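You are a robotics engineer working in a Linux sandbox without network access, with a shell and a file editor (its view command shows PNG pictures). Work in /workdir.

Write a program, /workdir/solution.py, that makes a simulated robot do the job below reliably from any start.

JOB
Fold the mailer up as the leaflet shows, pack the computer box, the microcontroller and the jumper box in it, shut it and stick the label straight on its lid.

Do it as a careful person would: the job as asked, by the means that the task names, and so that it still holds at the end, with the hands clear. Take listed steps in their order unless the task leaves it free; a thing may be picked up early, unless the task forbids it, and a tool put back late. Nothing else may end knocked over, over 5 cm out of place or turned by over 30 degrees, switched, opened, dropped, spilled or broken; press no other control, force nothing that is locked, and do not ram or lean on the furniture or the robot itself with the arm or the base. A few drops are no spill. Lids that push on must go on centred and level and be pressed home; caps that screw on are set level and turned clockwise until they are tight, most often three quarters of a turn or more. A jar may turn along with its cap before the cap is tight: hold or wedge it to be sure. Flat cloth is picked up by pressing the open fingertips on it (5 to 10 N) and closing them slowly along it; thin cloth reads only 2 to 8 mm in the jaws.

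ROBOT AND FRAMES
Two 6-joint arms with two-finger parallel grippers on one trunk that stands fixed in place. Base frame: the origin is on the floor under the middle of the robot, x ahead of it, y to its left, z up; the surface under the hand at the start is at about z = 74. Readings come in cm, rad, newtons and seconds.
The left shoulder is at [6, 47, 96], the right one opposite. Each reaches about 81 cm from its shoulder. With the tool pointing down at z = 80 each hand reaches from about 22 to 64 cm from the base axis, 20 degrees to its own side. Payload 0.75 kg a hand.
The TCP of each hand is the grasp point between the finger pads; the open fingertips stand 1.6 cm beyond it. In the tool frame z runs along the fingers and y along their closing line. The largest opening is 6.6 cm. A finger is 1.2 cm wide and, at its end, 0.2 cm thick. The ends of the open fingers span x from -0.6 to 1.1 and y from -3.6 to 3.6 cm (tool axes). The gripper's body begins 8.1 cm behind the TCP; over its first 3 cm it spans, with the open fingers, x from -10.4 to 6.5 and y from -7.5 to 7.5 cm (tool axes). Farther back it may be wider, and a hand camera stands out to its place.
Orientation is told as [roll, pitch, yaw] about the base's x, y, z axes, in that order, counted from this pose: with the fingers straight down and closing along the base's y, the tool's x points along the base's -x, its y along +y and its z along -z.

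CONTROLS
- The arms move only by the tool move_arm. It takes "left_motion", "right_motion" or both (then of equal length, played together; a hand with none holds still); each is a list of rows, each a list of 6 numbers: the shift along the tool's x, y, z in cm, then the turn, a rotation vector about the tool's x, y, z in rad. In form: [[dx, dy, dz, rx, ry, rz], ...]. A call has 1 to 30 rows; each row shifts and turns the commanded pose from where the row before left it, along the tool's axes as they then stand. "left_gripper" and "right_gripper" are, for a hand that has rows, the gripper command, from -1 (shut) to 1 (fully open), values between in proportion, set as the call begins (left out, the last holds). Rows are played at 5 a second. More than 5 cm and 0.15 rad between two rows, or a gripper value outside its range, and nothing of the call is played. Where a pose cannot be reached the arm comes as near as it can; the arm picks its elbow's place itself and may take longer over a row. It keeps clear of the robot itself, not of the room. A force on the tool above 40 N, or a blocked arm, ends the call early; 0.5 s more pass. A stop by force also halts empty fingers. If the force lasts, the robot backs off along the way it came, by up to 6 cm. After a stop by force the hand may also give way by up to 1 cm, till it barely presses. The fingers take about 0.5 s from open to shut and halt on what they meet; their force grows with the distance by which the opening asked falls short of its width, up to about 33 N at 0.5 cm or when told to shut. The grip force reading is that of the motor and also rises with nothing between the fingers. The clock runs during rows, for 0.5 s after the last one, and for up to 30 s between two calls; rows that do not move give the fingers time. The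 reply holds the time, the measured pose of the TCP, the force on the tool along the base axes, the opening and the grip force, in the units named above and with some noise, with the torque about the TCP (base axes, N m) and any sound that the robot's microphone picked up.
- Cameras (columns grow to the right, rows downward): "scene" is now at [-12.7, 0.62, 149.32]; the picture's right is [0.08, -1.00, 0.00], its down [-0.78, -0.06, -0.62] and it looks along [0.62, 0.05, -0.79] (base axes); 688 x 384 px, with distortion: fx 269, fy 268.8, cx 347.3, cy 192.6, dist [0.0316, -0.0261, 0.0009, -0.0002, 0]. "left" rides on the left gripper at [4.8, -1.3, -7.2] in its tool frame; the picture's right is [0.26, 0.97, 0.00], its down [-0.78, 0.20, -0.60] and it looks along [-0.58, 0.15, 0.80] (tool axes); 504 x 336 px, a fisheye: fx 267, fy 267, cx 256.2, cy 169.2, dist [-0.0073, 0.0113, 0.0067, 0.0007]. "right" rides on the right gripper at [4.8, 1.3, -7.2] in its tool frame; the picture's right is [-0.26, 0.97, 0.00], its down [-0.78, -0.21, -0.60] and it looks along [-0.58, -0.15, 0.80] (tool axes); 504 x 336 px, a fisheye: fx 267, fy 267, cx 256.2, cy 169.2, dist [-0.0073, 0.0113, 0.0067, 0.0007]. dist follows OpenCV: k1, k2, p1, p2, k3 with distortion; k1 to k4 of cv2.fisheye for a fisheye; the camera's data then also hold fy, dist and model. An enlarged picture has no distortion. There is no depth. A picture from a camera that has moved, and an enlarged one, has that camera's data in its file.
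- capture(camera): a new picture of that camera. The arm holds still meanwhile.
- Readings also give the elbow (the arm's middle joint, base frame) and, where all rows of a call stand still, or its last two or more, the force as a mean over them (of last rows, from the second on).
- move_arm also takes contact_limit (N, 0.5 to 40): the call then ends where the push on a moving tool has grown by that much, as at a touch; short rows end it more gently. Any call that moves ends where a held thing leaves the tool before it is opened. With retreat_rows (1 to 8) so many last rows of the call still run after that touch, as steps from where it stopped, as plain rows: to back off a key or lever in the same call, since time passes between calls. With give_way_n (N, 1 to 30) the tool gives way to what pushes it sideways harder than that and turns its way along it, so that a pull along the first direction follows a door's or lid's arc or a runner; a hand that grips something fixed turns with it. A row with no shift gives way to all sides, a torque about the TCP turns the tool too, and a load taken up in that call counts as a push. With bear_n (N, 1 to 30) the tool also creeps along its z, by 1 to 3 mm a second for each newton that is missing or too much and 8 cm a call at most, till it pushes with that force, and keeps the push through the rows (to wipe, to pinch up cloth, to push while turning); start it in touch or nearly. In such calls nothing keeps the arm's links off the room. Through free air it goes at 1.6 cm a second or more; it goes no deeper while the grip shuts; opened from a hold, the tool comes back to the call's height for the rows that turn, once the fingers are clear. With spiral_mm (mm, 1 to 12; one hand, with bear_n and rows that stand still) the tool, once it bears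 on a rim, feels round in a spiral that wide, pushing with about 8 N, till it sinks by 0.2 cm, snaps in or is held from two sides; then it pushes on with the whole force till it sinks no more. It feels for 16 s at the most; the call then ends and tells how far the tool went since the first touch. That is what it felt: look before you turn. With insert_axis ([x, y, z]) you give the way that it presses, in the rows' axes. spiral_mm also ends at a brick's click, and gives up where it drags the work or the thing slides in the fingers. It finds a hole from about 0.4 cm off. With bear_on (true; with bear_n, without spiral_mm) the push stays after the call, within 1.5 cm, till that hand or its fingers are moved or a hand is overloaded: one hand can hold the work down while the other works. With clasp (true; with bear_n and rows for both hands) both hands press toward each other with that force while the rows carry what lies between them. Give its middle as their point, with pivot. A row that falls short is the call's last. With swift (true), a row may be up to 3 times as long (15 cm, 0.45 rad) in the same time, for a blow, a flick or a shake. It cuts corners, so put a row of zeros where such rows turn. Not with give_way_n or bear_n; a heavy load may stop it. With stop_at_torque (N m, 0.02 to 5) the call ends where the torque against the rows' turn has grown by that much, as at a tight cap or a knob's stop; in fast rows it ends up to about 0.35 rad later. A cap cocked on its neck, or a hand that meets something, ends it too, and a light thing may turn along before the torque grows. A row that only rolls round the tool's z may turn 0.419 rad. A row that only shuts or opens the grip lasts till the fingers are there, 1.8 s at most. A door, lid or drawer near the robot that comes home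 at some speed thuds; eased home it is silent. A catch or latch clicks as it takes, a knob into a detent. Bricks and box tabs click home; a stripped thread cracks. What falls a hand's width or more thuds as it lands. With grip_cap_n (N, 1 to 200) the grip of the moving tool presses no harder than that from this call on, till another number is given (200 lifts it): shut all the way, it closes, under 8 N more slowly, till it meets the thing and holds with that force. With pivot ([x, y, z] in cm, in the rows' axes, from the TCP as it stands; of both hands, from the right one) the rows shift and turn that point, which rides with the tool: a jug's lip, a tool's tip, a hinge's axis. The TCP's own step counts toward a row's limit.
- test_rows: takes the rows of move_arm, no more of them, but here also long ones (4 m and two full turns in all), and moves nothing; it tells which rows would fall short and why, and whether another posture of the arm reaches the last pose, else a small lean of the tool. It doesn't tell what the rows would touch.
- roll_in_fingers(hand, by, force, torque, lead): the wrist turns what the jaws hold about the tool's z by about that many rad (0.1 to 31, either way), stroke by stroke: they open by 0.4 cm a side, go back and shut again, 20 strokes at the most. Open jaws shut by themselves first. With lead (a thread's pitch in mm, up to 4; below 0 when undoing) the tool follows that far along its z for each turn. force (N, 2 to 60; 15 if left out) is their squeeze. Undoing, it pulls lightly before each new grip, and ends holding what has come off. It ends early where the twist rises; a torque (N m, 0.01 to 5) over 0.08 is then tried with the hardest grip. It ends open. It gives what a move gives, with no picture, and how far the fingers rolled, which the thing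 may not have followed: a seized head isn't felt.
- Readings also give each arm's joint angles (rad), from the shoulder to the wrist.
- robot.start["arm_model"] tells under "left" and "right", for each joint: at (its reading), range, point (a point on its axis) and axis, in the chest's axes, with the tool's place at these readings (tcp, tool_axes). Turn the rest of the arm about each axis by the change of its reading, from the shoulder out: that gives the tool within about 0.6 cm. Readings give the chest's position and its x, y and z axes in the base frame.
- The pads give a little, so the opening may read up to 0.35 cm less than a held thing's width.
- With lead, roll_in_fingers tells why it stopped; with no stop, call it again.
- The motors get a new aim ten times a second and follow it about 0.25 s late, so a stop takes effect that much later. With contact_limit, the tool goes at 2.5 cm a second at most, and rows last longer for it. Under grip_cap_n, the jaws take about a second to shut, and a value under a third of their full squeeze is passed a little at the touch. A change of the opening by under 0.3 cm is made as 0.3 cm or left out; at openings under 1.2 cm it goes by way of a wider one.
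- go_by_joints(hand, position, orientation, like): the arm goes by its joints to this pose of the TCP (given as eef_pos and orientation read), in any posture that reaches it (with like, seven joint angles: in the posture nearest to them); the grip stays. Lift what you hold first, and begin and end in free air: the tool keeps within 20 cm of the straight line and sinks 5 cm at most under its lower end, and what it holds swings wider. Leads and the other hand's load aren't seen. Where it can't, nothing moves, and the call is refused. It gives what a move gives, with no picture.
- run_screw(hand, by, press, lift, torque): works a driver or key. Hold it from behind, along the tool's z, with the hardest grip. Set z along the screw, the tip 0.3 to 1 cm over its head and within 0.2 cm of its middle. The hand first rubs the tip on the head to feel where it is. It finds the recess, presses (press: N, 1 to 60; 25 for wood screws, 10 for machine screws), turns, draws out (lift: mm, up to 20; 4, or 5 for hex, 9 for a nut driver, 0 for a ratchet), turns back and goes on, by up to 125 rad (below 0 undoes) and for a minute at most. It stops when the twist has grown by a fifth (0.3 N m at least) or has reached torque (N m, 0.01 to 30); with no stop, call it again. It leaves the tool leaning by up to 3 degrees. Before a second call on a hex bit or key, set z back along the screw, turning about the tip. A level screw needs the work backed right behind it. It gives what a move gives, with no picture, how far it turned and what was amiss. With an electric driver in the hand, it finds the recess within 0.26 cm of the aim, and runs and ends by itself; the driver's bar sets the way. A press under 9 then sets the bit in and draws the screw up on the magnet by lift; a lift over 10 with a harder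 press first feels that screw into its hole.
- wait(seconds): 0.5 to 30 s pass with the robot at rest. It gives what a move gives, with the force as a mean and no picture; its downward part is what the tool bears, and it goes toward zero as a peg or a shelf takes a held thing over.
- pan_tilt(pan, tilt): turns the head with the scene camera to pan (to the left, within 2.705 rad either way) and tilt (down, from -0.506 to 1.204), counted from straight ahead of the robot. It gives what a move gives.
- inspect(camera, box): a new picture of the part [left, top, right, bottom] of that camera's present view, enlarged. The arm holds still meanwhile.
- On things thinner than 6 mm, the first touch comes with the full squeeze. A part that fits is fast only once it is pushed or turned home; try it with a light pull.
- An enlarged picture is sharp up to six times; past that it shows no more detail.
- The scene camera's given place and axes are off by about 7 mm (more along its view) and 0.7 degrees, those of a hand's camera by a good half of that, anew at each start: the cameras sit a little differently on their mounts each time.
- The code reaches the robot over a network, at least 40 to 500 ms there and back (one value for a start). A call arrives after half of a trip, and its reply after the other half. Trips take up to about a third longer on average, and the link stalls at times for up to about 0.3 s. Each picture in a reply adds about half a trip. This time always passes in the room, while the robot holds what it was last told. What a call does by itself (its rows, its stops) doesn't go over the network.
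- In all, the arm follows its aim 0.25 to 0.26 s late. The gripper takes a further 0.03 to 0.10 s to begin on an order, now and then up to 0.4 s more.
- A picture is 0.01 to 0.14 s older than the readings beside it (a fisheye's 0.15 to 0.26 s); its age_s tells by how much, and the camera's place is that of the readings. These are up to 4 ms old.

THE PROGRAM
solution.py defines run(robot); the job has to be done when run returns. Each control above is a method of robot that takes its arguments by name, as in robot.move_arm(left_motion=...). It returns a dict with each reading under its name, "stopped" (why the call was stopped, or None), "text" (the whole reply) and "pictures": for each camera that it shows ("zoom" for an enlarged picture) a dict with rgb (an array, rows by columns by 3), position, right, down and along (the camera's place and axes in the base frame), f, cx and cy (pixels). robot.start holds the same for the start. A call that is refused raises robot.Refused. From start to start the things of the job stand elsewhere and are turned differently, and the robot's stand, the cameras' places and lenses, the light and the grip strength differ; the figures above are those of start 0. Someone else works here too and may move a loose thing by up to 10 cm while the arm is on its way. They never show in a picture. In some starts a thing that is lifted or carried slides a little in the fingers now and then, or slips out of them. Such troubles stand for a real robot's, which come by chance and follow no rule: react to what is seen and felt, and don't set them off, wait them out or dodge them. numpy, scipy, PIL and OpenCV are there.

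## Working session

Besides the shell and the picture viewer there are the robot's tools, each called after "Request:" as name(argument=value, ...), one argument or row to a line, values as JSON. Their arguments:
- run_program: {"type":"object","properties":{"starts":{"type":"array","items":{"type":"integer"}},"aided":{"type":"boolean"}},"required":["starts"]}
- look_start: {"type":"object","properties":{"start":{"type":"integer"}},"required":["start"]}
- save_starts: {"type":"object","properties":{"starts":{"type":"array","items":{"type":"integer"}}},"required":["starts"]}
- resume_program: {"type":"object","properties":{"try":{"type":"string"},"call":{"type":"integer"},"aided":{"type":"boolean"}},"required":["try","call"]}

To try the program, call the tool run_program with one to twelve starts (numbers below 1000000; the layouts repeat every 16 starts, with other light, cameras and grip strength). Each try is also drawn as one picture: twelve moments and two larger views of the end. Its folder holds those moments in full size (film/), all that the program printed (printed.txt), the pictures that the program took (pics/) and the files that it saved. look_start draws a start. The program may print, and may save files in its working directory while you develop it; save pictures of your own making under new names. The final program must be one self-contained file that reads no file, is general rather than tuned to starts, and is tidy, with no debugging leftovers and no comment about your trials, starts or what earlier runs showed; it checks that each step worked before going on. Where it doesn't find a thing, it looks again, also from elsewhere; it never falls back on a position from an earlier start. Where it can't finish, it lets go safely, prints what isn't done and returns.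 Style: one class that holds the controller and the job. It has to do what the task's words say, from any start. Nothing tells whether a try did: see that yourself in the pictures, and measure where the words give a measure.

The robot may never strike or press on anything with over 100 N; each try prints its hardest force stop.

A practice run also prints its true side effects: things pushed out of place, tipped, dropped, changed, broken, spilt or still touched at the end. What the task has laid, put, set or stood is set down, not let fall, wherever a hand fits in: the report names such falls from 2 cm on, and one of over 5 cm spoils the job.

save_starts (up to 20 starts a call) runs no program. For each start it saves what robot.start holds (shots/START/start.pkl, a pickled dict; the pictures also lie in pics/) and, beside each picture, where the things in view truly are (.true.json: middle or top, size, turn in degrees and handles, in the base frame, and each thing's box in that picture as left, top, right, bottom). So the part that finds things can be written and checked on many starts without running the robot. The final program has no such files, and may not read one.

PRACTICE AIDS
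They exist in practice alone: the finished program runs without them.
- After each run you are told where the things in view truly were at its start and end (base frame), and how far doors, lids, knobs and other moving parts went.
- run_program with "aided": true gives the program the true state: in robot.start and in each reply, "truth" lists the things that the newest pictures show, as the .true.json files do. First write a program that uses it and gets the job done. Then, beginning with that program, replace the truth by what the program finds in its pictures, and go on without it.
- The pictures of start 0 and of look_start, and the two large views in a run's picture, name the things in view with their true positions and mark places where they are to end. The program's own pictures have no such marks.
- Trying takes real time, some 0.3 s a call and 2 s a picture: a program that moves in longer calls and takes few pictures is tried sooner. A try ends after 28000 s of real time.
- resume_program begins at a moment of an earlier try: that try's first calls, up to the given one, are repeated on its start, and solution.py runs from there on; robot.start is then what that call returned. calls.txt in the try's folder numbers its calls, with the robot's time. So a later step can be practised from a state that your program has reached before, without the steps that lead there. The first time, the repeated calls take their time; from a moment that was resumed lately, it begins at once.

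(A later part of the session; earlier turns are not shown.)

```bash
cd /workdir && cat src/g_pack.py src/h_shut.py src/i_label.py
```

```text
    # ---- moving the goods ----

    def plan_carry(self, name, target, side=0):
        """The hand, the half turn and the two tilts with which a thing can be taken and set down at a target, or None."""
        best, source = (-np.inf, None), self.things.pop(name)
        hands = (LEFT, RIGHT) if source[1] > self.place[1] else (RIGHT, LEFT)
        for askew, h, tilt, flip in itertools.product((0, 12, -12, 22, -22), hands, (16, 22, 27), (0, 180)):
            take, put = ([self.holding(name, pose, up, tilt, turn) for up in (0, 7)]
                         for pose, turn in ((source + (0, 0, 0, flip), askew), (target, side)))
            score = min(self.clearance(h, take, 6.6, True), self.clearance(h, put, SIZES[name][1] + 0.6, True) + 1.5)
            best = max(best, (score - abs(askew) / 20, (h, flip, tilt, askew)), key=lambda option: option[0])
            if best[0] > 1.2 - abs(askew) / 20:
                break
        self.things[name] = source
        return best[1]

    def holding(self, name, pose, up, tilt, side=0, force=0):
        """A waypoint that has a thing between the fingers whose lowest edge is `up` above a pose (x, y, z, yaw)."""
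        R = about('z', pose[3]) @ about('x', side) @ lean(0, tilt, 180)
        return self.spot(pose[:3] + (GRIP_HEIGHT + up + abs(sind(side)) * SIZES[name][1] / 2) * UP, R, -force * UP)

    def carry(self, name, target, side=0, height=8):
        """Take a thing by its long sides and set it down at a pose, tipped sideways if the hand needs the room."""
        plan = self.plan_carry(name, target, side)
        if plan is None:
            raise Setback(f'the {name} is out of reach')
        (h, flip, tilt, askew), size, source = plan, vec(*SIZES[name]), self.things.pop(name)

        def take(up):
            return self.holding(name, source + (0, 0, 0, flip), up, tilt, askew)

        def put(up, force=0):
            return self.holding(name, target, up, tilt, side, force)

        def check():
            if abs(self.width(h) - size[1] + 0.12) > 0.5:
                self.move({h: self.goal_way(h)}, rest=2, grip={h: 6.6}, grip_cap_n=200)
                self.move({h: self.goal_way(h, 6 * UP)})
                raise Setback(f'the {name} is not in the hand')

        self.travel(h, take(5), min(6.6, size[1] + 2))
        source = self.fit_thing(self.hand_view(h), name, source)
        if source is None:
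            raise Setback(f'the {name} is no longer where it was')
        self.move({h: [take(2), take(0)]}, speed=6, rest=1)
        self.move({h: take(0)}, rest=4, grip={h: 0}, grip_cap_n=22)
        check()
        self.move({h: take(min(height, 4))}, speed=6, carrying=True)
        check()
        load = np.mgrid[-1:1:5j, -1:1:3j, 0:2:2j].reshape(3, -1).T * size / 2 - GRIP_HEIGHT * UP
        self.travel(h, put(height), load=load @ lean(0, tilt, 180) + TIP)
        check()
        self.move({h: [put(1), put(0.3)]}, speed=5, carrying=True)
        self.move({h: put(0, 1)}, speed=2, rest=1, carrying=True)
        self.move({h: put(0)}, rest=2, grip={h: size[1] + 0.6}, grip_cap_n=200)
        self.move({h: [put(2), put(height + 1)]}, speed=8)

    def is_packed(self, name):
        """Whether enough of a thing's colour shows in the mailer's opening."""
        rim = self.to_world([(x, y, RIM) for x, y in ((5.5, 8), (-5.5, 8), (-5.5, -8), (5.5, -8))])
        cam = self.scene_view(rim, 3)
        tint, lit = self.tint(cam, name)
        opening = cv2.fillPoly(np.zeros(tint.shape, np.uint8), [np.int32(project(cam, rim))], 1) > 0
        share = ((tint > TINTS[name][1]) * lit)[opening].mean()
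        return share * 11 * 16 > 0.3 * SIZES[name][0] * SIZES[name][1]

    # ---- shutting ----

    def hold_goods(self, h):
        """Hold the packed mailer down through the box that lies on top."""
        x, y, z, _ = SLOTS['jumper box']
        options = [((x - 2.2, y), about('x', -h * out) @ lean(0, 10, 180)) for out in (0, 6, 12, 20, 28)]
        self.pin(h, options, 0, 16, z + SIZES['jumper box'][2], (-0.5, 0, 6.5), 0.3)

    def hold_wall(self, h):
        """Hold the mailer down from outside the lid's way, with the flat of a finger on a side wall."""
        self.pin(h, [((-0.5, 8.25 * h), lean(-90 * h, 68, roll * h)) for roll in (-90, 90)], 0, 10, RIM)

    def crease_tuck(self):
        """Take the tuck from the side and bend it over, no farther than it has to go later: its spring holds the lid."""
        def at(angle, inset=0):
            point = folded('tuck', (27.2, 5.4 + inset, CARD / 2), {**self.angles, 'tuck': angle})
            return self.way(point, about('y', -angle) @ lean(-90, 62, 180), by=vec(0.35, 0, 1.5))

        self.travel(LEFT, at(0, 5), 4)
        self.move({LEFT: at(0)}, speed=7)
        self.move({LEFT: at(0)}, rest=4, grip={LEFT: 0}, grip_cap_n=25)
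        if self.width(LEFT) < 0.08:
            self.move({LEFT: [at(0), at(0), at(0, 6)]}, grip={LEFT: 4}, grip_cap_n=200)
            raise Setback('the tuck is not in the hand')
        self.move({LEFT: [at(angle) for angle in np.linspace(0, 100, 9)]}, rest=2)
        self.move({LEFT: [at(angle) for angle in (85, 68, 50)]})
        self.move({LEFT: at(50)}, rest=1, grip={LEFT: 2.5}, grip_cap_n=200)
        self.move({LEFT: at(50, 6)}, speed=10)
        self.angles['tuck'] = 48

    def fold_wing(self, h):
        """Push a wing in, so far that it springs back to square."""
        panel = 'wing', h
        first = min(self.angles.get(panel, 0), 30)

        def at(angle, force=1, gap=0.2, reach=4.0):
            def point(gap, angle):
                return folded(panel, (16.6, (7.64 + reach) * h, -gap), {**self.angles, panel: angle})

            lead = angle + np.interp(angle, [90, 140], [0, 22])
            push = force * np.interp(angle, [0, 20, 60, 125, 158], [0, 2, 2.5, 3, 6]) * (point(0, lead) - point(1, lead))
            return self.way(point(gap, angle), lean(-90 * h, np.interp(angle, [0, 100], [45, 68]), -90 * h), push, vec(-0.15, 0, 1.6))

        self.travel(h, at(first, 0, 3, 9), 0)
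        self.move({h: at(first, 0, 3)})
        self.move({h: [at(angle) for angle in np.linspace(first, 158, 12)]}, speed=6, rest=1)
        self.call('wait', seconds=10)
        self.move({h: [at(angle, 0) for angle in (125, 100, 80)] + [at(80, 0, 4)]}, speed=10)
        self.angles[panel] = 90

    def shut_lid(self):
        """With one finger on the tuck and one on the lid, lead the tuck in behind the front wall, then press the lid down."""
        def face(panel, x, lid, tuck):
            angles = {**self.angles, 'lid': lid, 'tuck': tuck}
            point, deeper = (folded(panel, (x, 0, z), angles) for z in (0, 1))
            return point, deeper - point

        def axes(lid, tilt):
            return about('x', np.interp(lid, [0, 62], [-42, -12])) @ lean(0, tilt, 90)

        def on_tuck(lid, tuck, tilt, width, along=4.0, gap=0):
            point, inward = face('tuck', 23 + along, lid, tuck)
            push = (tuck - 50) / 19 * inward + np.interp(lid, [12, 30], [0, 1.8]) * face('lid', 20, lid, tuck)[1]
            return self.way(point - gap * inward, axes(lid, tilt), push, vec(0.7, -width / 2 - 0.05, 1.6))

        def on_lid(lid, tilt, along, force=2, gap=0):
            point, inward = face('lid', 11.97 + along, lid, 90)
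            return self.way(point - gap * inward, axes(lid, tilt), force * inward, vec(0.7, 2.45, 1.6))

        first = self.angles.get('lid', 0)
        if first < 25:
            self.travel(LEFT, on_tuck(0, 50, -7, 6, gap=3), 6)
            self.move({LEFT: on_tuck(0, 50, -7, 6, gap=1)})
            self.move({LEFT: [on_tuck(*step, 6) for step in ((0, 55, -8), (5, 75, -12), (12, 95, -10))]}, speed=4)
            self.move({LEFT: on_tuck(14, 97, -8, 4.7)}, grip={LEFT: 4.7}, speed=2, rest=1)
            self.move({LEFT: [on_tuck(*step, 4.7) for step in ((20, 100, -3), (30, 104, 5), (48, 110, 17))]}, speed=4)
        elif first < 65:
            self.travel(LEFT, on_tuck(first, 55, 15, 4.7, gap=3), 4.7)
            self.move({LEFT: [on_tuck(first, tuck, 17, 4.7) for tuck in (55, 75, 95, 110)]}, speed=4)
        if first < 65:
            self.move({LEFT: [on_tuck(*step, 4.7) for step in ((55, 112, 22), (62, 113, 26))]}, speed=3)
            self.move({LEFT: on_tuck(71, 110, 26, 4.7, 3.8)}, speed=3)
            self.move({LEFT: [on_lid(74, 18, 8.2), on_lid(77, 10, 9.3)]}, speed=3)
        else:
            self.travel(LEFT, on_lid(first, 10, 9.3, 0, 3), 4.7)
        self.move({LEFT: [on_lid(84, 8, 9.3), on_lid(90, 8, 9.3, 4), on_lid(92, 8, 9.3, 7)]}, speed=3, rest=1)
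        short = self.pose(LEFT)[0][2] - on_lid(92, 8, 9.3)[0][2] + 0.3
        if short > 0.1:
            self.move({LEFT: on_lid(92, 8, 9.3, 7 + 9 * min(short, 1))}, rest=2)
        self.lean_on({RIGHT: 0 * UP})
        self.move({RIGHT: self.goal_way(RIGHT, 0.3 * UP - 5 * self.pose(RIGHT)[1][:, 2])}, speed=5)
        self.call('wait', seconds=15)
        self.move({LEFT: [on_lid(90, 8, 9.3, 0), on_lid(90, 8, 9.3, 0, 5)]}, speed=6)
        self.angles.update({'lid': 90, 'tuck': 90})

    def see_lid(self):
        """Tell from the side how far the lid is down; from the head it looks the same shut and ajar."""
        self.travel(LEFT, self.way((0, 20, 11), lean(-90, 28, 0)), 6.6)
        cam = self.hand_view(LEFT)
        tint, lit = self.tint(cam, 'card')

        def brown(points):
            return sample(tint * lit, project(cam, self.to_world(points)))

        table, card = (np.median(brown([(x, y, z) for x in range(-4, 5)])) for y, z in ((13, 0), (3, RIM)))
        rim = [(x, y, 0) for x in (21.5, 22.3) for y in np.linspace(-7, -3, 6)]
        raised = [lid for lid in (80, 68, 56) if np.mean(brown(folded('lid', rim, {**self.angles, 'lid': lid})) > 0.3 * table + 0.7 * card) > 0.7]
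        if 80 in raised:
            self.angles.update({'lid': min(raised) - 5, 'tuck': 100 if len(raised) == 1 else 62})

    # ---- labelling ----

    def label_hold(self, middle, yaw, bend, shift=(0, 0, 0)):
        """A waypoint that has the near right corner of a level label in the jaws, bent up by an angle."""
        (x, y, slant), turn = self.label_grip, about('z', yaw)
        R = turn @ about('x', -bend) @ about('z', -slant) @ lean(90, 90, 90)
        return self.spot(middle + turn @ (vec(x, y, 0) + shift), R, by=vec(0.35, 0, 1.5))

    def peel_label(self):
        """Pinch the label by its free corner and peel it off the feeder from that end."""
        pose, self.label_grip = self.things.pop('label'), vec(*LABEL_GRIP)

        def at(bend, *shift):
            return self.label_hold(pose[:3], pose[3] + 90, bend, shift or (0, 0, 0))

        self.travel(RIGHT, at(45, -1.5, -3, 3.5), 2.6, bend=-1)
        pose = self.fit_thing(self.hand_view(RIGHT), 'label', pose)
        if pose is None:
            raise Setback('the label is no longer where it was')
        self.move({RIGHT: [at(45, -0.7, -1.2, 1.2), at(45)]}, speed=4, rest=1)
        self.move({RIGHT: at(45)}, rest=4, grip={RIGHT: 0}, grip_cap_n=200)
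        self.move({RIGHT: [at(40, 0, 0.1, 1), at(34, 0, 0.5, 2.5), at(30, 0, 1.1, 5)]}, speed=2.5, carrying=True)
        self.move({RIGHT: at(30, -2, 1.5, 9)}, speed=6, carrying=True)

    def see_held_label(self):
        """Measure how the label sits in the jaws. Returns whether it is there."""
        p, R = self.pose(RIGHT)
        pinch, jaws = p + R @ vec(0.35, 0, 1.5), R @ lean(90, 90, 90).T

        def shape(v):
            flat = corners('label', vec(-v[0], -v[1], 0, 90))[:4]
            return [pinch + flat @ (jaws @ about('z', v[2]) @ about('x', -v[3])).T]

        start = np.r_[self.label_grip, 6]
        cam = self.scene_view(shape(start)[0], 3)
        fits = [self.fit_shape(cam, 'label', shape, start + (0, 0, turn, 0), vec(0.5, 0.5, 10, 3), (1, 0.5, 0.25, 0.2), 0.2)
                for turn in (-12, -4, 4)]
        values, share = max(fits, key=lambda fit: fit[1])
        if share > 0.5:
            self.label_grip = values[:3]
        return share > 0.5

    def lay_label(self):
        """Lay the label on the lid from its free end, press it down and draw the fingers out."""
        def at(*shift):
            return self.label_hold(self.to_world((*LABEL_PLACE, RIM - 0.15)), self.place[2], 30, shift)

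        def dabs(*places):
            return [self.way((LABEL_PLACE[0], LABEL_PLACE[1] + y, RIM + z), lean(-90, 25, -90), -force * UP)
                    for y in places for z, force in ((0.8, 0), (0, 5), (0, 5), (0.8, 0))]

        self.travel(RIGHT, at(0, 1.1, 9), bend=-1, load=np.zeros((1, 3)))
        self.move({RIGHT: at(0, 1.1, 6)}, speed=5, rest=2, carrying=True)
        if not self.see_held_label():
            self.move({RIGHT: at(0, -4, 9)}, grip={RIGHT: 2.6})
            raise Setback('the label is not in the hand')
        self.move({RIGHT: at(0, 1.2, 5.6)}, speed=3, rest=2, carrying=True)
        self.move({RIGHT: [at(0, 1.2, 4), at(0, 0.6, 2.4), at(0, 0.15, 0.9)]}, speed=2, rest=1, carrying=True)
        self.travel(LEFT, (dabs(3.7)[0][0] + 3 * UP, dabs(3.7)[0][1]), 0)
        self.move({LEFT: dabs(3.7, 2.2, 0.7)[:-1]}, speed=3)
        self.move({RIGHT: at(0, 0.15, 0.9)}, grip={RIGHT: 0.8}, rest=2)
        self.move({RIGHT: [at(-0.3, -1.2, 1.2), at(-1, -3, 1.9)]}, speed=2)
        self.move({RIGHT: at(-1, -8, 8)})
        self.move({LEFT: dabs(0.7, -0.8, -2.3, -3.7)[3:]}, speed=3)
        self.move({LEFT: self.goal_way(LEFT, 5 * UP)})

    def label_is_on(self):
        """Whether the label shows flat and straight on the lid."""
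        pose = vec(*self.to_world((*LABEL_PLACE, RIM - 0.15)), self.place[2] + 90)
        found = self.fit_thing(self.scene_view(corners('label', pose), 4), 'label', pose)
        return found is not None and abs(found[3] - pose[3]) < 8
```

```bash
cd /workdir && cat src/j_job.py src/z_run.py dev.py exp.py build.py lg.sh
```

```text
    # ---- the job ----

    def persist(self, step, *arguments, tries=4):
        """Do a step, and after a setback clear the hands and do it again."""
        for attempt in range(tries):
            try:
                return step(*arguments)
            except (Setback, self.robot.Refused) as trouble:
                print(f'setback: {trouble}')
                if attempt == tries - 1:
                    raise
                self.clear_hands()

    def clear_hands(self):
        """Let go of whatever the hands pinch or press on and take them away."""
        for h in NAME:
            try:
                self.lean_on({h: 0 * UP})
                self.move({h: self.goal_way(h)}, rest=2, grip={h: min(6.6, self.width(h) + 1.2)}, grip_cap_n=200)
                if self.tip(h)[2] < 15:
                    self.move({h: self.goal_way(h, 3 * UP - 4 * self.pose(h)[1][:, 2])})
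            except (Setback, self.robot.Refused):
                self.resync(h)
            try:
                self.park(h)
            except (Setback, self.robot.Refused):
                self.jump(h, vec(30, 30 * h, 100), DOWN)

    def survey(self):
        self.calibrate()
        for name in ITEMS + ['label']:
            self.find(name)
        self.find_strip()
        self.choose_work_place()

    def move_aside(self, name):
        if name not in self.things or self.parking_spot(name) is not None:
            self.find(name)
            spot = self.parking_spot(name)
            if spot is not None:
                self.carry(name, spot, height=2.8)
                self.find(name)

    def stand_wall(self, end):
        ear, wall = ('ear', end, LEFT), ('wall', end)
        for lifted in (end, -end):
            if not self.angles.get(('wall', lifted)) and self.angles.get(('ear', lifted, LEFT), 0) < 9:
                self.settle()
                self.table[lifted] = self.lift_ear(lifted)
        self.settle({ear: (0, 40)})
        if not self.angles.get(wall) and not self.raise_wall(end, self.table[end]):
            self.angles[ear] = 0
            raise Setback('the fingers missed an ear')
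        self.settle({wall: (0, 100), ear: (-30, 30)}, slack=9)
        if self.angles[wall] < 60:
            self.angles.update({wall: 0, ear: 0})
            raise Setback('an end wall did not stay up')

    def turn_ears_in(self, h):
        ears = [('ear', end, h) for end in (BACK, FRONT)]
        doubtful = {('wall', BACK): (60, 95), ears[0]: (-45, 100), ears[1]: (0, 0)}
        self.settle(doubtful)
        for _ in range(3):
            self.hold_floor(-h, brace=not self.is_locked(-h))
            if self.angles[ears[0]] < 28:
                self.draw_ear(h)
            for ear in ears:
                if self.angles[ear] < 77:
                    self.fold_ear(h, ear[1])
            self.unpin(-h, OVER_RIM)
            self.settle(doubtful, slack=1.5)
            if min(self.angles[ear] for ear in ears) >= 77:
                return
        raise Setback('the ears did not stay in')

    def stand_side(self, h):
        doubtful = {('outer', h): (0, 60), ('inner', h): (0, 60)}
        self.settle(doubtful, slack=1.5)
        if self.angles['outer', h] < 20:
            self.hold_floor(-h)
            self.raise_side(h)
            self.unpin(-h, OVER_RIM)
            self.settle(doubtful, slack=9)
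        if self.angles['outer', h] < 20:
            raise Setback('a side panel did not come up')

    def lock_side(self, h):
        self.settle(slack=9)
        self.hold_floor(-h)
        for top in (99, 103, 107):
            leaning = [end for end in (FRONT, BACK) if self.angles['wall', end] < 82]
            for end in leaning:
                self.right_wall(h, end, top)
            if leaning:
                self.park(h)
                self.locate({('wall', BACK): (60, 95)})
        self.roll_side(h)
        self.seat_side(h)
        self.park(h)
        self.unpin(-h, OVER_RIM)
        self.settle({('outer', h): (45, 90)}, slack=9)
        if self.angles['outer', h] < 75:
            self.angles.update({('top', h): 50, ('inner', h): 58})
            raise Setback('the tabs of a side did not stay in their slots')
        self.angles['outer', h] = 90

    def pack(self, name):
        self.settle(slack=1.5)
        if name in self.things or not self.is_packed(name):
            self.find(name)
            x, y, z, side = SLOTS[name]
            self.carry(name, vec(*self.to_world((x, y, z)), self.place[2]), side)
            self.settle(slack=9)
            if not self.is_packed(name):
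                raise Setback(f'the {name} is not in the mailer')
        self.packed.add(name)

    def turn_wing_in(self, h):
        self.settle({('wing', h): (-30, 100)}, slack=1.5)
        self.hold_goods(-h)
        self.fold_wing(h)
        self.park(h)
        self.unpin(-h, (-0.5, 0, 7))
        self.settle({('wing', h): (0, 100)}, slack=9)
        if self.angles['wing', h] < 75:
            raise Setback('a wing did not stay in')

    def shut(self):
        self.settle(slack=1.5)
        self.hold_wall(RIGHT)
        self.locate()
        if self.angles.get('tuck', 0) < 20:
            self.crease_tuck()
        self.shut_lid()
        self.settle(slack=9)
        self.see_lid()
        if self.angles['lid'] < 85:
            raise Setback('the lid did not stay shut')

    def stick_label(self):
        self.settle(slack=2.5)
        self.find('label')
        self.peel_label()
        self.locate()
        self.lay_label()
        self.settle(slack=9)

    def steps(self):
        """The job's steps in order: what each achieves, the method and its arguments."""
        return [('finding the things', self.survey),
                *[(f'moving the {name} out of the way', self.move_aside, name) for name in ITEMS[::-1]],
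                ('standing the back wall up', self.stand_wall, BACK), ('standing the front wall up', self.stand_wall, FRONT),
                *[(f'{what} on the {NAME[h]}', step, h) for h in NAME for what, step in (
                    ('folding the ears in', self.turn_ears_in), ('raising the side', self.stand_side), ('locking the side', self.lock_side))],
                *[(f'packing the {name}', self.pack, name) for name in ITEMS],
                *[(f'folding the {NAME[h]} wing', self.turn_wing_in, h) for h in NAME],
                ('shutting the lid', self.shut), ('sticking the label on', self.stick_label)]

    def run(self):
        steps = self.steps()
        for index, (_, step, *arguments) in enumerate(steps):
            try:
                self.persist(step, *arguments)
            except (Setback, self.robot.Refused):
                self.clear_hands()
                print('Not done:', '; '.join(what for what, *_ in steps[index:]))
                return
        print('The job is done.' if self.label_is_on() else 'Not done: the label does not show straight on the lid.')


def run(robot):
    MailerJob(robot).run()

import pickle, json, builtins, sys, traceback, time
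np.set_printoptions(precision=2, suppress=True, linewidth=200)
_LOG=open('log.txt','a')
TELL=('draw_ear','fold_ear','raise_side','right_wall','roll_side','fold_wing','crease_tuck','shut_lid')
def print(*a,end='\n'):
    _LOG.write(' '.join(str(x) for x in a)+end); _LOG.flush()
class Dev(MailerJob):
    watch=()
    def __init__(s,robot,state=None):
        s.n=0; s.T={}; s.x={}
        if state is None: super().__init__(robot)
        else:
            s.angles={}; s.things={}; s.clicks=0; s.packed=set()
            s.__dict__.update(state); s.robot=robot; s.reading={**state['reading'],**robot.start}
        s.take(s.reading)
    def take(s,o):
        t=o.get('truth')
        if t:
            for a in (t['things'] if isinstance(t,dict) else t): s.T[a['name']]=dict(a,n=s.n)
    def call(s,control,**k):
        if s.n>=s.x.get('limit',9999): s.mark('limit'); raise KeyboardInterrupt
        o=super().call(control,**k); s.n+=1; s.take(o)
        if control in('move_arm','wait'):
            odd=[l for l in o['text'].split('\n') if not l.startswith(('time_s','left_','right_','chest','head','left joints allow','right joints allow','truth','stops so far'))]
            if odd and control=='move_arm': print('   NOTE',s.n,s.where(),[l[:170] for l in odd])
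        return o
    def where(s):
        f=sys._getframe(); out=[]
        while f:
            if f.f_code.co_name not in('where','call','move','run_paths','swing','run','<module>','lean_on') and f.f_locals.get('self') is s: out.append(f'{f.f_code.co_name}:{f.f_lineno}')
            f=f.f_back
        return '<'.join(out[:2])
    def move(s,ways,*a,**k):
        r=super().move(ways,*a,**k); w=s.where()
        if w.split(':')[0] in s.watch:
            for h,x in ways.items(): s.peek(w.split('<')[0],h,(x[-1] if isinstance(x,list) else x)[3])
        return r
    def glide(s,h,*a,**k):
        r=super().glide(h,*a,**k)
        if 'roll_side' in s.watch: s.peek('roll_glide',h,TIP)
        return r
    def peek(s,w,h,by):
        s.scene_view(s.to_world(np.array((3,0,9))+np.array([(23,23,0),(-23,-23,0),(23,-23,0),(-23,23,0)])*[0.55,1,1])); tp,ta=s.true_state()
        keys=[('outer',h),('top',h),('inner',h)] if w.startswith('roll') else [('top',h),('inner',h),('ear',1,1),('ear',-1,1)] if w[:5]=='prise' else ['lid','tuck',('wing',1),('wing',-1)] if w[:4] in('shut','crea','pres') else []
        p,R=s.pose(h); f=lambda v:' '.join(f'{x:.1f}' for x in v)
        print(f'   w[{s.n}] {w} {NAME[h][0]} tip {f(s.tip(h,by))} d {f(p-s.forward(h,s.goal[h][0])[0])} F {" ".join(f"{x:.0f}" for x in s.force(h))} w{s.width(h)} |',*[round(ta[k]) if k in ta else '?' for k in keys],'| M',tp is not None and f(tp+s.gauge-s.place))
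    def mark(s,tag=''):
        d={k:v for k,v in s.__dict__.items() if k not in('robot','watch')}
        d['reading']={k:v for k,v in s.reading.items() if k not in('pictures','truth')}
        if d['scene']: d['scene']={k:(np.zeros_like(v) if k=='rgb' else v) for k,v in d['scene'].items() if k!='maps'}|{'maps':{}}
        pickle.dump(d,open(f'state_{s.n}.pkl','wb')); print(f'== mark {s.n} {tag} t={s.reading["time_s"]}')
    def show(s,tag='',hands=(1,-1),by=TIP):
        t=f'[{s.n}] {tag}'
        for h in hands:
            p,R=s.pose(h); t+=f' | {NAME[h][0]} tip{s.tip(h,by).round(1)} d{(p-s.forward(h,s.goal[h][0])[0]).round(1)} F{s.force(h).round(0)} w{s.width(h)}'
        print(t)
    def tell(s,tag=''):
        m=s.T.get('mailer')
        if m: print(f'      {tag} M',m['centre'][:2],(m['yaw']+270)%360-180,m.get('tilt') or '',{k[7:].replace('left ','L').replace('right ','R').replace(' wall',''):round(v['now']) for k,v in s.T.items() if 'now' in v and v['n']>=s.n and abs(v['now']-s.x.get(k,0))>1.4})
        s.x.update({k:v['now'] for k,v in s.T.items() if 'now' in v and abs(v['now']-s.x.get(k,0))>1.4})
    def look(s,p=(3,0,3),r=20,tag=''):
        v=s.scene_view(s.to_world(np.array(p)+np.array([(r,r,0),(-r,-r,0),(r,-r,0),(-r,r,0)])*[0.55,1,1])); s.tell(tag); return v
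    def true_place(s,tag=''):
        s.look((3,0,3),22,tag); m=s.T['mailer']; s.place=vec(*m['centre'][:2],(m['yaw']+270)%360-180)
    def true_things(s):
        for k in ITEMS+['label']:
            a=s.T[k]; s.things[k]=vec(*a['centre'][:2],a['foot_top_z'][0],a['yaw'])
        x,y,z,yaw=s.things['label']; yaw=yaw%180-90; s.things['feeder']=vec(x+6*cosd(yaw),y+6*sind(yaw),TABLE,yaw)
    # full-flow logging
    gauge=np.zeros(3)
    def true_state(s):
        ang={}
        for p in PANELS:
            if p=='base': continue
            if p=='lid': k='lid'
            elif p=='tuck': k='tuck flap'
            elif p[0]=='wall': k=('back' if p[1]==1 else 'front')+' wall'
            elif p[0]=='ear': k=NAME[p[2]]+(' back' if p[1]==1 else ' front')+' ear'
            else: k=NAME[p[1]]+' '+dict(outer='outer wall',inner='inner wall',top='wall top',wing='lid wing')[p[0]]
            a=s.T.get('mailer '+k)
            if a and a['n']>=s.n: ang[p]=a['now']
        m=s.T.get('mailer')
        return (vec(*m['centre'][:2],(m['yaw']+270)%360-180) if m and m['n']>=s.n else None),ang
    @staticmethod
    def short(p): return p if isinstance(p,str) else p[0][:3]+''.join({1:'B',-1:'F'}[v] if (p[0] in('wall','ear') and i==0) else {1:'L',-1:'R'}[v] for i,v in enumerate(p[1:]))
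    def keep(s,kind,**d):
        with open('seen.pkl','ab') as f: pickle.dump(dict(d,kind=kind,n=s.n,scene_error=s.scene_error,levels=s.card_levels,T={k:v for k,v in s.T.items() if v['n']>=s.n}),f)
    def fit_mailer(s,cam,doubtful):
        t0=time.process_time(); place,angles,share=super().fit_mailer(cam,doubtful); tp,ta=s.true_state()
        s.keep('mailer',place=s.place,angles=dict(s.angles),doubtful=doubtful,tp=tp,ta=ta)
        bad={s.short(p):(round(angles.get(p,0)),round(v)) for p,v in ta.items() if p in doubtful or abs(v-angles.get(p,0))>7}
        err=None if tp is None else (place-tp).round(1)
        print(f'  [{s.n}] locate {place.round(1)} err {err} share {share:.2f}',' '.join(f'{k}:{a}/{b}' for k,(a,b) in bad.items()))
        if tp is not None:
            if (np.abs(err-s.gauge)>(0.6,0.6,2.5)).any() or share<0.55: print('     BAD place')
            for p in doubtful:
                if p in ta and abs(ta[p]-angles[p])>15: print('     BAD angle',s.short(p))
        return place,angles,share
    def fit_thing(s,cam,name,pose,*a):
        r=super().fit_thing(cam,name,pose,*a); t=s.T.get(name); t=t if t and t['n']>=s.n else None
        s.keep('thing',name=name,pose=pose,cam={k:v for k,v in cam.items() if k not in('rgb','maps')})
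        err=None if r is None or not t else vec(*(r[:2]-t['centre'][:2]),(r[3]-t['yaw']+90)%180-90).round(1)
        print(f'  [{s.n}] {name} {"hand" if cam["fisheye"] else "scene"} {None if r is None else r[[0,1,3]].round(1)} err {err}')
        if t and (r is None or (np.abs(err-s.gauge)>(0.7,0.7,5)).any()): print('     BAD thing',t['centre'],t['yaw'],t['tilt'])
        return r
    def is_packed(s,name):
        r=super().is_packed(name); t=s.T.get(name); s.keep('packed',name=name,place=s.place)
        print(f'  [{s.n}] packed {name} {r}',t and t['n']>=s.n and (s.to_mailer(t['centre']).round(1),round(t['yaw']-s.place[2]),t['tilt'])); return r
    def see_lid(s):
        s.keep('lid0',place=s.place,angles=dict(s.angles)); super().see_lid(); tp,ta=s.true_state(); print(f'  [{s.n}] see_lid',s.angles['lid'],'true',ta.get('lid'),ta.get('tuck'))
    def see_held_label(s):
        s.keep('held0',pose=s.pose(RIGHT)); r=super().see_held_label(); t=s.T.get('label'); s.keep('held',pose=s.pose(RIGHT))
        print(f'  [{s.n}] held label {r}',s.label_grip.round(2),t and (s.to_mailer(t['centre']).round(2),round(t['yaw']+90-s.place[2],1),t['tilt'],t['n'])); return r
    def solve_calibration(s,*a):
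        r=super().solve_calibration(*a); m=s.T.get('mailer'); s.gauge=s.place-vec(*m['centre'][:2],(m['yaw']+270)%360-180) if m else np.zeros(3); print(f'  [{s.n}] calibration {r:.2f}',s.place.round(1),m and (m['centre'][:2],(m['yaw']+270)%360-180)); return r
    def choose_work_place(s):
        super().choose_work_place(); print('  strip',vec(*s.strip),'work',s.work_place.round(1))
    def clear_hands(s):
        e=sys.exc_info()[1]
        if e: print('     at',' < '.join(f'{f.name}:{f.lineno}' for f in traceback.extract_tb(e.__traceback__)[::-1][:4]))
        if s.T: s.look(tag='setback')
        super().clear_hands()
    def persist(s,step,*a,**k):
        s.mark(f'{step.__name__} {a} cpu={time.process_time():.0f}'); return super().persist(step,*a,tries=s.x.get('tries',3))
    def steps(s): return super().steps()[s.x.get('first',0):s.x.get('last',99)]
    def go(s,first=0,last=99,calls=9999,tries=3):
        s.x.update(first=first,last=last,limit=s.n+calls,tries=tries)
        try: s.run(); s.mark('end')
        except KeyboardInterrupt: pass
for _n in('slide_mailer','tow_mailer','lift_ear','raise_wall','draw_ear','fold_ear','raise_side','right_wall','roll_side','seat_side','carry','fold_wing','crease_tuck','shut_lid','peel_label','lay_label'):
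    def _f(s,*a,_n=_n,**k):
        n=s.n; r=getattr(MailerJob,_n)(s,*a,**k); print(f'  [{n}-{s.n}] {_n}',*[np.round(x,1) if not isinstance(x,str) else x for x in a],'' if r is None else f'-> {r*1:.2f}',end='')
        if _n in TELL: s.look((3,0,6),23)
        else: print()
        return r
    setattr(Dev,_n,_f)
def guarded(f):
    def run(robot):
        try: f(start(robot))
        except Exception: print(traceback.format_exc()[-900:])
    return run
@guarded
def run(c):
    c.go(calls=800,tries=3)
import sys,glob,base64,zlib
src=''.join(open(f).read() for f in sorted(glob.glob('src/[a-y]_*.py')))
if sys.argv[1:2]==['final']:
    open('solution.py','w').write(src+open('src/z_run.py').read()); sys.exit()
sts=[]
for t,n in zip(sys.argv[1::2],sys.argv[2::2]):
    b=base64.b64encode(zlib.compress(open(f'runs/{t}/state_{n}.pkl','rb').read())).decode()
    sts.append(f'pickle.loads(__import__("zlib").decompress(__import__("base64").b64decode("{b}")))')
s=src+open('dev.py').read()+'\nSTATES=['+','.join(sts)+''']
def start(robot):
    if not STATES: return Dev(robot)
    key=lambda s: abs(s['reading']['time_s']-robot.start['time_s'])+np.abs(np.array(s['reading']['left_eef_pos'])-robot.start['left_eef_pos']).sum()
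    return Dev(robot,min(STATES,key=key))
'''+open('exp.py').read()
compile(s,'solution.py','exec'); open('solution.py','w').write(s)
#!/bin/bash
# lg.sh run start [from-pattern]: compact log
f=/workdir/runs/$1_start$2/log.txt
sed -n "/${3:-mark}/,\$p" $f | sed -E 's/ cpu=[0-9]+//; s/ +/ /g; s/\[ /[/g; s/left hand out of reach, approached as far as the arm can/L OOR/; s/right hand out of reach, approached as far as the arm can/R OOR/' | cut -c1-${4:-200}
```

```bash
cd /workdir && cat src/c_see.py; for s in 26 20 31; do echo "--- $s"; ./lg.sh 080 $s mark 230 | grep -B3 -A6 -E "OOR|setback" | head -60; done
```

```text
    # ---- pictures ----

    @staticmethod
    def camera(picture):
        return dict(rgb=picture['rgb'], maps={}, position=vec(*picture['position']), fisheye=picture.get('model') == 'fisheye',
                    axes=np.c_[picture['right'], picture['down'], picture['along']], dist=list(picture.get('dist', [0] * 5)),
                    focus=vec(picture['f'], picture.get('fy', picture['f'])), centre=vec(picture['cx'], picture['cy']))

    def corrected(self, h, q, cam, offset, mount):
        """A hand's camera, moved from where it is read to where the joint offsets and its mount truly put it."""
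        (p, R, _, _), (p2, R2, _, _) = self.forward(h, q), self.forward(h, q + offset)
        cam = shifted(cam, np.r_[R @ mount[:3], R @ mount[3:]])
        return shifted(cam, np.r_[p2 - p, rotvec(R2 @ R.T)], p)

    def hand_view(self, h):
        cam = self.camera(self.call('capture', camera=NAME[h])['pictures'][NAME[h]])
        return self.corrected(h, self.joints(h) - self.offset[h], cam, self.offset[h], self.mount[h])

    def aim_head(self, pan, tilt):
        self.call('pan_tilt', pan=pan, tilt=tilt)
        self.scene = self.camera(self.call('capture', camera='scene')['pictures']['scene'])

    def wide_view(self):
        return shifted(self.camera(self.call('capture', camera='scene')['pictures']['scene']), self.scene_error)

    def scene_view(self, points, margin=0):
        """An enlarged scene picture that holds all these points, with a margin round them."""
        points = np.concatenate([points + vec(x, y, 0) * margin for x in (-1, 1) for y in (-1, 1)])
        pixels, size = project(self.scene, points), vec(*self.scene['rgb'].shape[1::-1])
        half = size / 2 * np.clip((np.ptp(pixels, axis=0) / size).max(), 1 / 6, 1)
        middle = np.clip((pixels.min(0) + pixels.max(0)) / 2, half, size - half)
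        box = [int(v) for v in np.r_[middle - half, middle + half]]
        return shifted(self.camera(self.call('inspect', camera='scene', box=box)['pictures']['zoom']), self.scene_error)

    @staticmethod
    def tint(cam, kind):
        """How much of a thing's colour each pixel has, and which pixels are too bright to show a hand."""
        maps = cam['maps']
        if not maps:
            maps['rgb'] = cv2.GaussianBlur(cam['rgb'].astype(np.float32), (0, 0), 0.8)
            maps['light'] = maps['rgb'].sum(2)
            maps['lit'] = (maps['light'] > 0.3 * np.percentile(maps['light'], 75)).astype(np.float32)
        if kind == 'label':
            return cv2.morphologyEx(maps['rgb'].min(2), cv2.MORPH_CLOSE, np.ones((5, 5))) / 400, np.ones_like(maps['lit'])
        if kind not in maps:
            maps[kind] = maps['rgb'] @ np.float32(TINTS[kind][0]) / (maps['light'] + 30)
        return maps[kind], maps['lit']

    def edges(self, cam, kind, pixels, across, reach):
        """Where a colour ends on lines across an expected edge: the pixels, which were found and which were in plain view."""
        tint, lit = self.tint(cam, kind)
        steps = np.arange(-round(reach) - 3, round(reach) + 3.1, 0.5)
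        line = pixels[:, None] + across[:, None] * steps[:, None]
        value, lit = sample(tint, line), sample(lit, line) > 0.5
        drop = (value[:, :-8] + value[:, 2:-6] - value[:, 6:-2] - value[:, 8:]) / 2 * lit[:, 8:] * lit[:, :-8]
        best, inside = drop.argmax(1), ((pixels > 4) & (pixels < vec(*tint.shape[::-1]) - 4)).all(1)
        found = inside & (drop.max(1) > 0.04) & (best > 0) & (best < drop.shape[1] - 1)
        return pixels + across * steps[best + 4][:, None], found, inside & lit.all(1)

    @staticmethod
    def silhouette(cam, parts, step):
        """Points on the outline that convex parts have together, as weights on their corners; and the outline's direction."""
        points = np.concatenate(parts)
        seen = (points - cam['position']) @ cam['axes']
        flat, pick, rows, hulls, first = seen[:, :2] / seen[:, 2:], np.eye(len(points)), [], [], 0
        for part in parts:
            hull = first + cv2.convexHull(np.float32(1000 * flat[first:first + len(part)]), returnPoints=False).ravel()
            hulls.append((flat[hull], flat[np.roll(hull, -1)] - flat[hull]))
            first += len(part)
            for a, b in zip(hull, np.roll(hull, -1)):
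                count = int(np.linalg.norm(points[a] - points[b]) / step)
                rows += [((1 - t) * pick[a] + t * pick[b], pick[b] - pick[a]) for t in (np.arange(count) + 0.5) / max(count, 1)]
        weights, along = map(np.array, zip(*rows))
        at, out = (weights @ seen)[:, :2] / (weights @ seen)[:, 2:], (along @ flat)[:, ::-1] * [1, -1]
        probe = at + out / (np.linalg.norm(out, axis=1)[:, None] + 1e-9) * 0.4 / seen[:, 2].mean()
        free = np.ones(len(at), bool)
        for start, side in hulls:
            free &= (((probe[:, None] - start) * side[:, ::-1] * [-1, 1]).sum(2) < 0).any(1)
        return weights[free], along[free]

    def fit_shape(self, cam, kind, shape, start, spread, reaches, step=0.4):
        """Fit the values of which `shape` makes convex parts to where a colour ends; also tells the share of outline that agrees."""
        values = start = np.array(start, float)
        for reach in reaches:
            parts = shape(values)
            weights, along = self.silhouette(cam, parts, step)
            points = np.concatenate(parts)
            scale = cam['focus'][0] / np.linalg.norm(points.mean(0) - cam['position'])
            pixels = project(cam, weights @ points)
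            across = (project(cam, (weights + 0.01 * along) @ points) - pixels)[:, ::-1] * [1, -1]
            across /= np.linalg.norm(across, axis=1)[:, None] + 1e-9
            target, found, visible = self.edges(cam, kind, pixels, across, max(2, reach * scale))
            if found.sum() < 12:
                return values, 0
            trust = 1 / (1 + np.maximum(0, (weights @ points)[found, 2] - points[:, 2].min() - RIM) / 4)

            def misses(v):
                off = ((project(cam, weights[found] @ np.concatenate(shape(v))) - target[found]) * across[found]).sum(1)
                return np.r_[trust * off * 10 / scale, (v - start) / spread]

            fit = least_squares(misses, values, loss='cauchy', f_scale=max(1, 3 * reach), x_scale=spread, max_nfev=6)
            values = fit.x
        return values, (np.abs(fit.fun[:len(trust)]) < 1.8).sum() / max((visible | found).sum(), 0.4 * len(found))

    @staticmethod
    def top_view(cam, image, height):
        """A picture as from straight above, true for what lies at this height over the table."""
        pixels = project(cam, np.c_[GRID.reshape(-1, 2), np.full(GRID[..., 0].size, TABLE + height)])
        inside = ((pixels > 0) & (pixels < image.shape[::-1])).all(1)
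        return np.float32(sample(image, pixels) * inside).reshape(GRID.shape[:2])

    @staticmethod
    def search(vote, outline, yaws, rim):
        """Where in a top view of votes from -1 to 1 a shape lies best: its score and its place (x, y, yaw)."""
        half, best = int(2 * np.linalg.norm(outline, axis=1).max()) + rim, (0, None)
        vote = cv2.copyMakeBorder(np.float32(vote), half, half, half, half, cv2.BORDER_CONSTANT)
        for yaw in yaws:
            points = (outline @ about('z', yaw)[:2, :2].T * 2 + half)[:, ::-1].round().astype(np.int32)
            inside = cv2.fillPoly(np.zeros((2 * half + 1,) * 2, np.float32), [points], 1)
            shape = 2 * inside - cv2.dilate(inside, np.ones((2 * rim + 1,) * 2))
            score = cv2.matchTemplate(vote, shape, cv2.TM_CCORR) / np.abs(shape).sum()
            if score.max() > best[0]:
                best = score.max(), vec(*GRID[np.unravel_index(score.argmax(), score.shape)], yaw)
        return best

    @staticmethod
    def outline_samples(step=0.6):
        """Points along the flat blank's outline and the outward normals there."""
        points, normals = [], []
        for a, b in zip(OUTLINE, OUTLINE[1:]):
            length, along = np.linalg.norm(b - a), unit(b - a + 1e-9)
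            for d in np.linspace(0.4, length - 0.4, max(0, int((length - 0.4) / step))):
                points.append((*(a + along * d), CARD))
                normals.append((-along[1], along[0], 0))
        return np.array(points), np.array(normals)

    def match_outline(self, cam, place, reach):
        """Find where the card ends beside each point of the blank's outline: (points, pixels, pixel normals)."""
        points, normals = self.outline_samples()
        normals = normals @ about('z', place[2]).T
        points[((cam['position'] - self.to_world(points, place)) * normals).sum(1) > 0, 2] = 0
        world = self.to_world(points, place)
        pixels = project(cam, world)
        across = (project(cam, world + 0.1 * np.cross(normals, [0, 0, 1])) - pixels)[:, ::-1] * [-1, 1]
        across /= np.linalg.norm(across, axis=1)[:, None] + 1e-9
        across *= np.sign(((project(cam, world + 0.1 * normals) - pixels) * across).sum(1))[:, None]
        pixels, found, _ = self.edges(cam, 'card', pixels, across, reach)
        return points[found], pixels[found], across[found]

    def outline_misses(self, cam, place, matches):
        points, pixels, across = matches
        return ((project(cam, self.to_world(points, place)) - pixels) * across).sum(1)

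    def search_blank(self, cam):
        """The flat blank's rough place, from its shape in a top view of the table."""
        brown, lit = (self.top_view(cam, image, 0) for image in self.tint(cam, 'card'))
        light, (x, y) = self.top_view(cam, cam['maps']['light'], 0), GRID.transpose(2, 0, 1)
        lit *= light > 0.5 * np.percentile(light[(np.abs(y) < 55) & (x > 0)], 70)
        grey, card = np.percentile(brown[(lit > 0) & (np.abs(y) < 30) & (x > 0) & (x < 60)], [20, 80])
        score, place = self.search(np.clip(2 * (brown - grey) / (card - grey) - 1, -1, 1) * lit, OUTLINE, range(-45, 46, 3), 4)
        self.card_levels = grey, card
        return place if score > 0.4 else None

    def fit_blank(self, cam, place):
        """The flat blank's exact place near a rough one, or None."""
        for reach in (14, 7, 3, 3):
            matches = self.match_outline(cam, place, reach)
            if len(matches[0]) < 40:
                return None
            fit = least_squares(lambda p: self.outline_misses(cam, p, matches), place, loss='cauchy', f_scale=reach / 3)
            place = fit.x
        return place if (np.abs(fit.fun) < 2).sum() > 70 else None

    def fit_camera(self, cam):
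        """Outline matches in a picture from a camera whose pose is known only to some degrees."""
        brown, lit = self.tint(cam, 'card')
        turns = np.radians(np.mgrid[-9:10:3, -9:10:3, -9:10:3].reshape(3, -1).T)
        points, normals = self.outline_samples(1.5)
        inner, outer = (self.to_world(points + side * normals) for side in (-0.9, 0.9))

        def contrast(turn):
            moved = shifted(cam, np.r_[0, 0, 0, turn])
            a, b = project(moved, inner), project(moved, outer)
            return (np.clip(sample(brown, a) - sample(brown, b), -0.1, 0.1) * sample(lit, a) * sample(lit, b)).sum()

        tries = []
        for turn in sorted(turns, key=contrast)[-3:]:
            change = np.r_[0, 0, 0, turn]
            for reach in (20, 10, 5, 3):
                matches = self.match_outline(shifted(cam, change), self.place, reach)
                fit = least_squares(lambda c: np.r_[self.outline_misses(shifted(cam, c), self.place, matches), c[:3] / 2, c[3:] * 7],
                                    change, loss='cauchy', f_scale=max(0.7, reach / 5), x_scale=[1, 1, 1, .03, .03, .03], max_nfev=8)
                change = fit.x
            tries.append(tuple(part[np.abs(fit.fun[:-6]) < 2] for part in matches))
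        return max(tries, key=lambda matches: len(matches[0]))

    def solve_calibration(self, scene, shots):
        """Fit joint offsets, camera mounts and the blank's place to all pictures. Returns the share of points that fit."""
        spread = np.r_[[0.04] * 6, [0.3] * 3, [0.006] * 3]
        spread = np.r_[spread, spread, [0.5] * 3, [0.008] * 3, 3, 3, 5]
        start = np.r_[np.zeros(30), self.place]

        def cameras(z):
            arm = {LEFT: z[:12], RIGHT: z[12:24]}
            return [shifted(scene, z[24:30])] + [self.corrected(h, q, cam, arm[h][:6], arm[h][6:]) for h, q, cam in shots]

        def misses(z):
            parts = [self.outline_misses(cam, z[30:], found) for cam, found in zip(cameras(z), matches)]
            return np.concatenate(parts + [2 * (z - start) / spread])

        matches = [self.match_outline(scene, self.place, 4)] + [self.fit_camera(cam) for _, _, cam in shots]
        z = least_squares(misses, start, loss='soft_l1', f_scale=3, x_scale=spread, max_nfev=12).x
        matches = [self.match_outline(cam, z[30:], 5) for cam in cameras(z)]
        fit = least_squares(misses, z, loss='soft_l1', x_scale=spread, max_nfev=8)
        z = fit.x
        for h, part in ((LEFT, z[:12]), (RIGHT, z[12:24])):
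            self.goal[h] = self.goal[h][0] + part[:6] - self.offset[h], self.goal[h][1]
            self.offset[h], self.mount[h] = part[:6], part[6:]
        self.scene_error, self.place = z[24:30], z[30:]
        return min((np.abs(self.outline_misses(cam, self.place, found)) < 2.5).sum() / max(len(found[0]), 70)
                   for cam, found in zip(cameras(z), matches))
--- 26
 [92] locate [33.9 8.9 -7.2] err [0.2 0. -0.2] share 0.79 
 [92-105] lift_ear -1 -> 0.05
 [110] locate [33.9 8.5 -6.7] err [0.2 0. 0.3] share 0.77 
 NOTE 115 travel:518<raise_wall:1126 ["L OOR: row 11 (row 11: the arm can't take that pose from this posture; short by 0.8 cm and 0.035 rad)"]
setback: the left hand cannot reach [54.9 31.2 94. ]
 at jump:412 < travel:521 < raise_wall:1126 < _f:1840
 setback M [33.8, 9.0] -7.0 {'Lfront ear': 20, 'Lback ear': 24}
 [126] locate [34.1 9.5 -7.1] err [0.2 0.1 -0.1] share 0.78 
 [126-132] slide_mailer 
 [136] locate [33.6 8.9 -6.8] err [0.2 0.1 0.2] share 0.76 
 [136-152] raise_wall 1 0.0 -> 1.00
 [155] locate [31.1 10.9 -24.2] err [0.2 0. 0.8] share 0.62 
== mark 155 stand_wall (-1,) t=281.9
--
 NOTE 278 roll_side:1272<lock_side:1636 ['heard: click, click']
 [262-281] roll_side 1 M [34.2, 8.8] -8.0 {'Linner': 98, 'Lwall top': 82, 'Louter': 90, 'Lfront ear': 90, 'Lback ear': 90}
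 [282-285] seat_side 1 
 NOTE 286 travel:518<park:538 ["L OOR: row 12 (row 12: the arm can't take that pose from this posture; short by 0.5 cm and 0.052 rad)"]
 [293] locate [34.6 9.2 -7.7] err [0.3 0.3 0.3] share 0.77 outL:92/90 winL:0/11
== mark 293 turn_ears_in (-1,) t=601.3
 [294] locate [34.6 9. -7.7] err [0.3 0.1 0.3] share 0.77 winL:0/11
 [298-303] draw_ear -1 M [34.4, 8.9] -8.0 {'Rback ear': 55, 'Linner': 87, 'Lwall top': 93, 'back': 90}
 [304-309] fold_ear -1 1 M [34.5, 9.0] -7.0 {'Rback ear': 88}
 [310-316] fold_ear -1 -1 M [34.4, 9.0] -7.0 {'Rfront ear': 97}
--- 20
 [110] locate [33.4 8.1 -6.1] err [0.1 -0. -0.1] share 0.74 
 [110-123] lift_ear -1 -> 0.05
 [126] locate [33.3 7.6 -5.8] err [0.1 -0.1 0.2] share 0.74 
 NOTE 132 travel:518<raise_wall:1126 ["L OOR: row 11 (row 11: the arm can't take that pose from this posture; short by 1.0 cm and 0.052 rad)"]
setback: the left hand cannot reach [54. 30.9 93.2]
 at jump:412 < travel:521 < raise_wall:1126 < _f:1840
 setback M [33.3, 8.0] -6.0 {'Lfront ear': 4}
 [141] locate [33.3 8.1 -6.4] err [0.1 -0. -0.4] share 0.71 earFL:25/4
 NOTE 146 travel:518<raise_wall:1126 ["L OOR: row 11 (row 11: the arm can't take that pose from this posture; short by 0.9 cm and 0.052 rad)"]
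setback: the left hand cannot reach [53.8 30.5 93.2]
 at jump:412 < travel:521 < raise_wall:1126 < _f:1840
 setback M [33.3, 8.4] -7.0 {}
 [155] locate [33.3 8.5 -7. ] err [0.1 -0.1 -0. ] share 0.74 earFL:25/4
 [155-172] raise_wall 1 0.0 -> 1.00
 [176] locate [32.2 9.2 -16.3] err [0.1 -0.1 -0.3] share 0.61 earFL:25/4
== mark 176 stand_wall (-1,) t=325.0
 [177] locate [32.2 9.2 -16.4] err [0.1 -0.1 -0.4] share 0.66 earFL:7/4
 [177-185] slide_mailer 
--
 [188-195] slide_mailer 
 [198] locate [34.7 8.1 -8.8] err [0.1 -0.1 0.2] share 0.75 earFL:8/4
 [198-210] raise_wall -1 0.1 -> 0.00
setback: the fingers missed an ear
 at stand_wall:1592 < persist:1546
 setback M [34.6, 8.2] -9.0 {'Rback ear': -9, 'Rlid wing': -20, 'back': 79}
 [221] locate [34.7 8.1 -8.9] err [0.1 -0.1 0.1] share 0.73 
 [221-226] slide_mailer 
 [229] locate [34. 8.3 -6.9] err [0.1 -0. 0.1] share 0.68 
 [229-242] lift_ear -1 -> 0.01
 [247] locate [34.3 8. -6.2] err [0.2 -0.1 -0.2] share 0.73 earFL:28/28
 [247-264] raise_wall -1 0.0 -> 1.00
--- 31
== mark 34 move_aside ('jumper box',) t=37.4
 [36] jumper box scene [59.1 23.8 34.6] err [-0. 0.4 -0.4]
 [38] jumper box hand [58.9 23.9 34.7] err [-0.2 0.5 -0.3]
setback: the jumper box is not in the hand
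 at check:1330 < carry:1338 < _f:1840 < move_aside:1580
 setback M [33.6, -1.4] 11.0 {}
 [52] jumper box scene [60.5 29.4 31.3] err [-0.1 0.3 0.3]
== mark 52 move_aside ('microcontroller',) t=70.3
== mark 52 move_aside ('computer box',) t=70.3
 [54] computer box scene [47.5 21.2 -78.5] err [-0.1 0.3 0.5]
 [56] computer box hand [47.4 21.3 -78.7] err [-0.2 0.4 0.3]
 [54-64] carry computer box [52. 22.2 74. -78.5] 
--
 [108] locate [33.1 2.8 -6. ] err [0. 0.2 -0. ] share 0.71 
 [108-120] lift_ear -1 -> 0.04
 [123] locate [33.3 3.2 -6.2] err [-0.1 0.2 -0.2] share 0.78 
 NOTE 128 travel:518<raise_wall:1126 ["L OOR: row 11 (row 11: the arm can't take that pose from this posture; short by 2.2 cm and 0.105 rad)"]
 [123-136] raise_wall 1 0.0 -> 0.00
setback: the fingers missed an ear
 at stand_wall:1592 < persist:1546
 setback M [33.6, 3.4] -6.0 {'Lback ear': 3}
 [146] locate [33.6 3.6 -6.2] err [-0. 0.2 -0.2] share 0.78 
 [146-158] lift_ear 1 -> 0.22
 [162] locate [34.5 4.7 -7.2] err [-0. 0.2 -0.2] share 0.81 
 [162-171] slide_mailer 
 [175] locate [33.7 3.9 -6.9] err [-0.1 0.2 0.1] share 0.78 
 NOTE 180 travel:518<raise_wall:1126 ["L OOR: row 11 (row 11: the arm can't take that pose from this posture; short by 0.9 cm and 0.052 rad)"]
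 [175-193] raise_wall 1 0.2 -> 1.00
 [197] locate [32.6 4.6 -16.6] err [-0. 0.2 0.4] share 0.74 
== mark 197 stand_wall (-1,) t=363.8
 [198] locate [32.6 4.6 -16.6] err [-0. 0.2 0.4] share 0.76 earFL:26/24
 [198-205] slide_mailer 
 [208] locate [34. 4. -7.4] err [0.1 0.2 0.6] share 0.81 earFL:24/24
```

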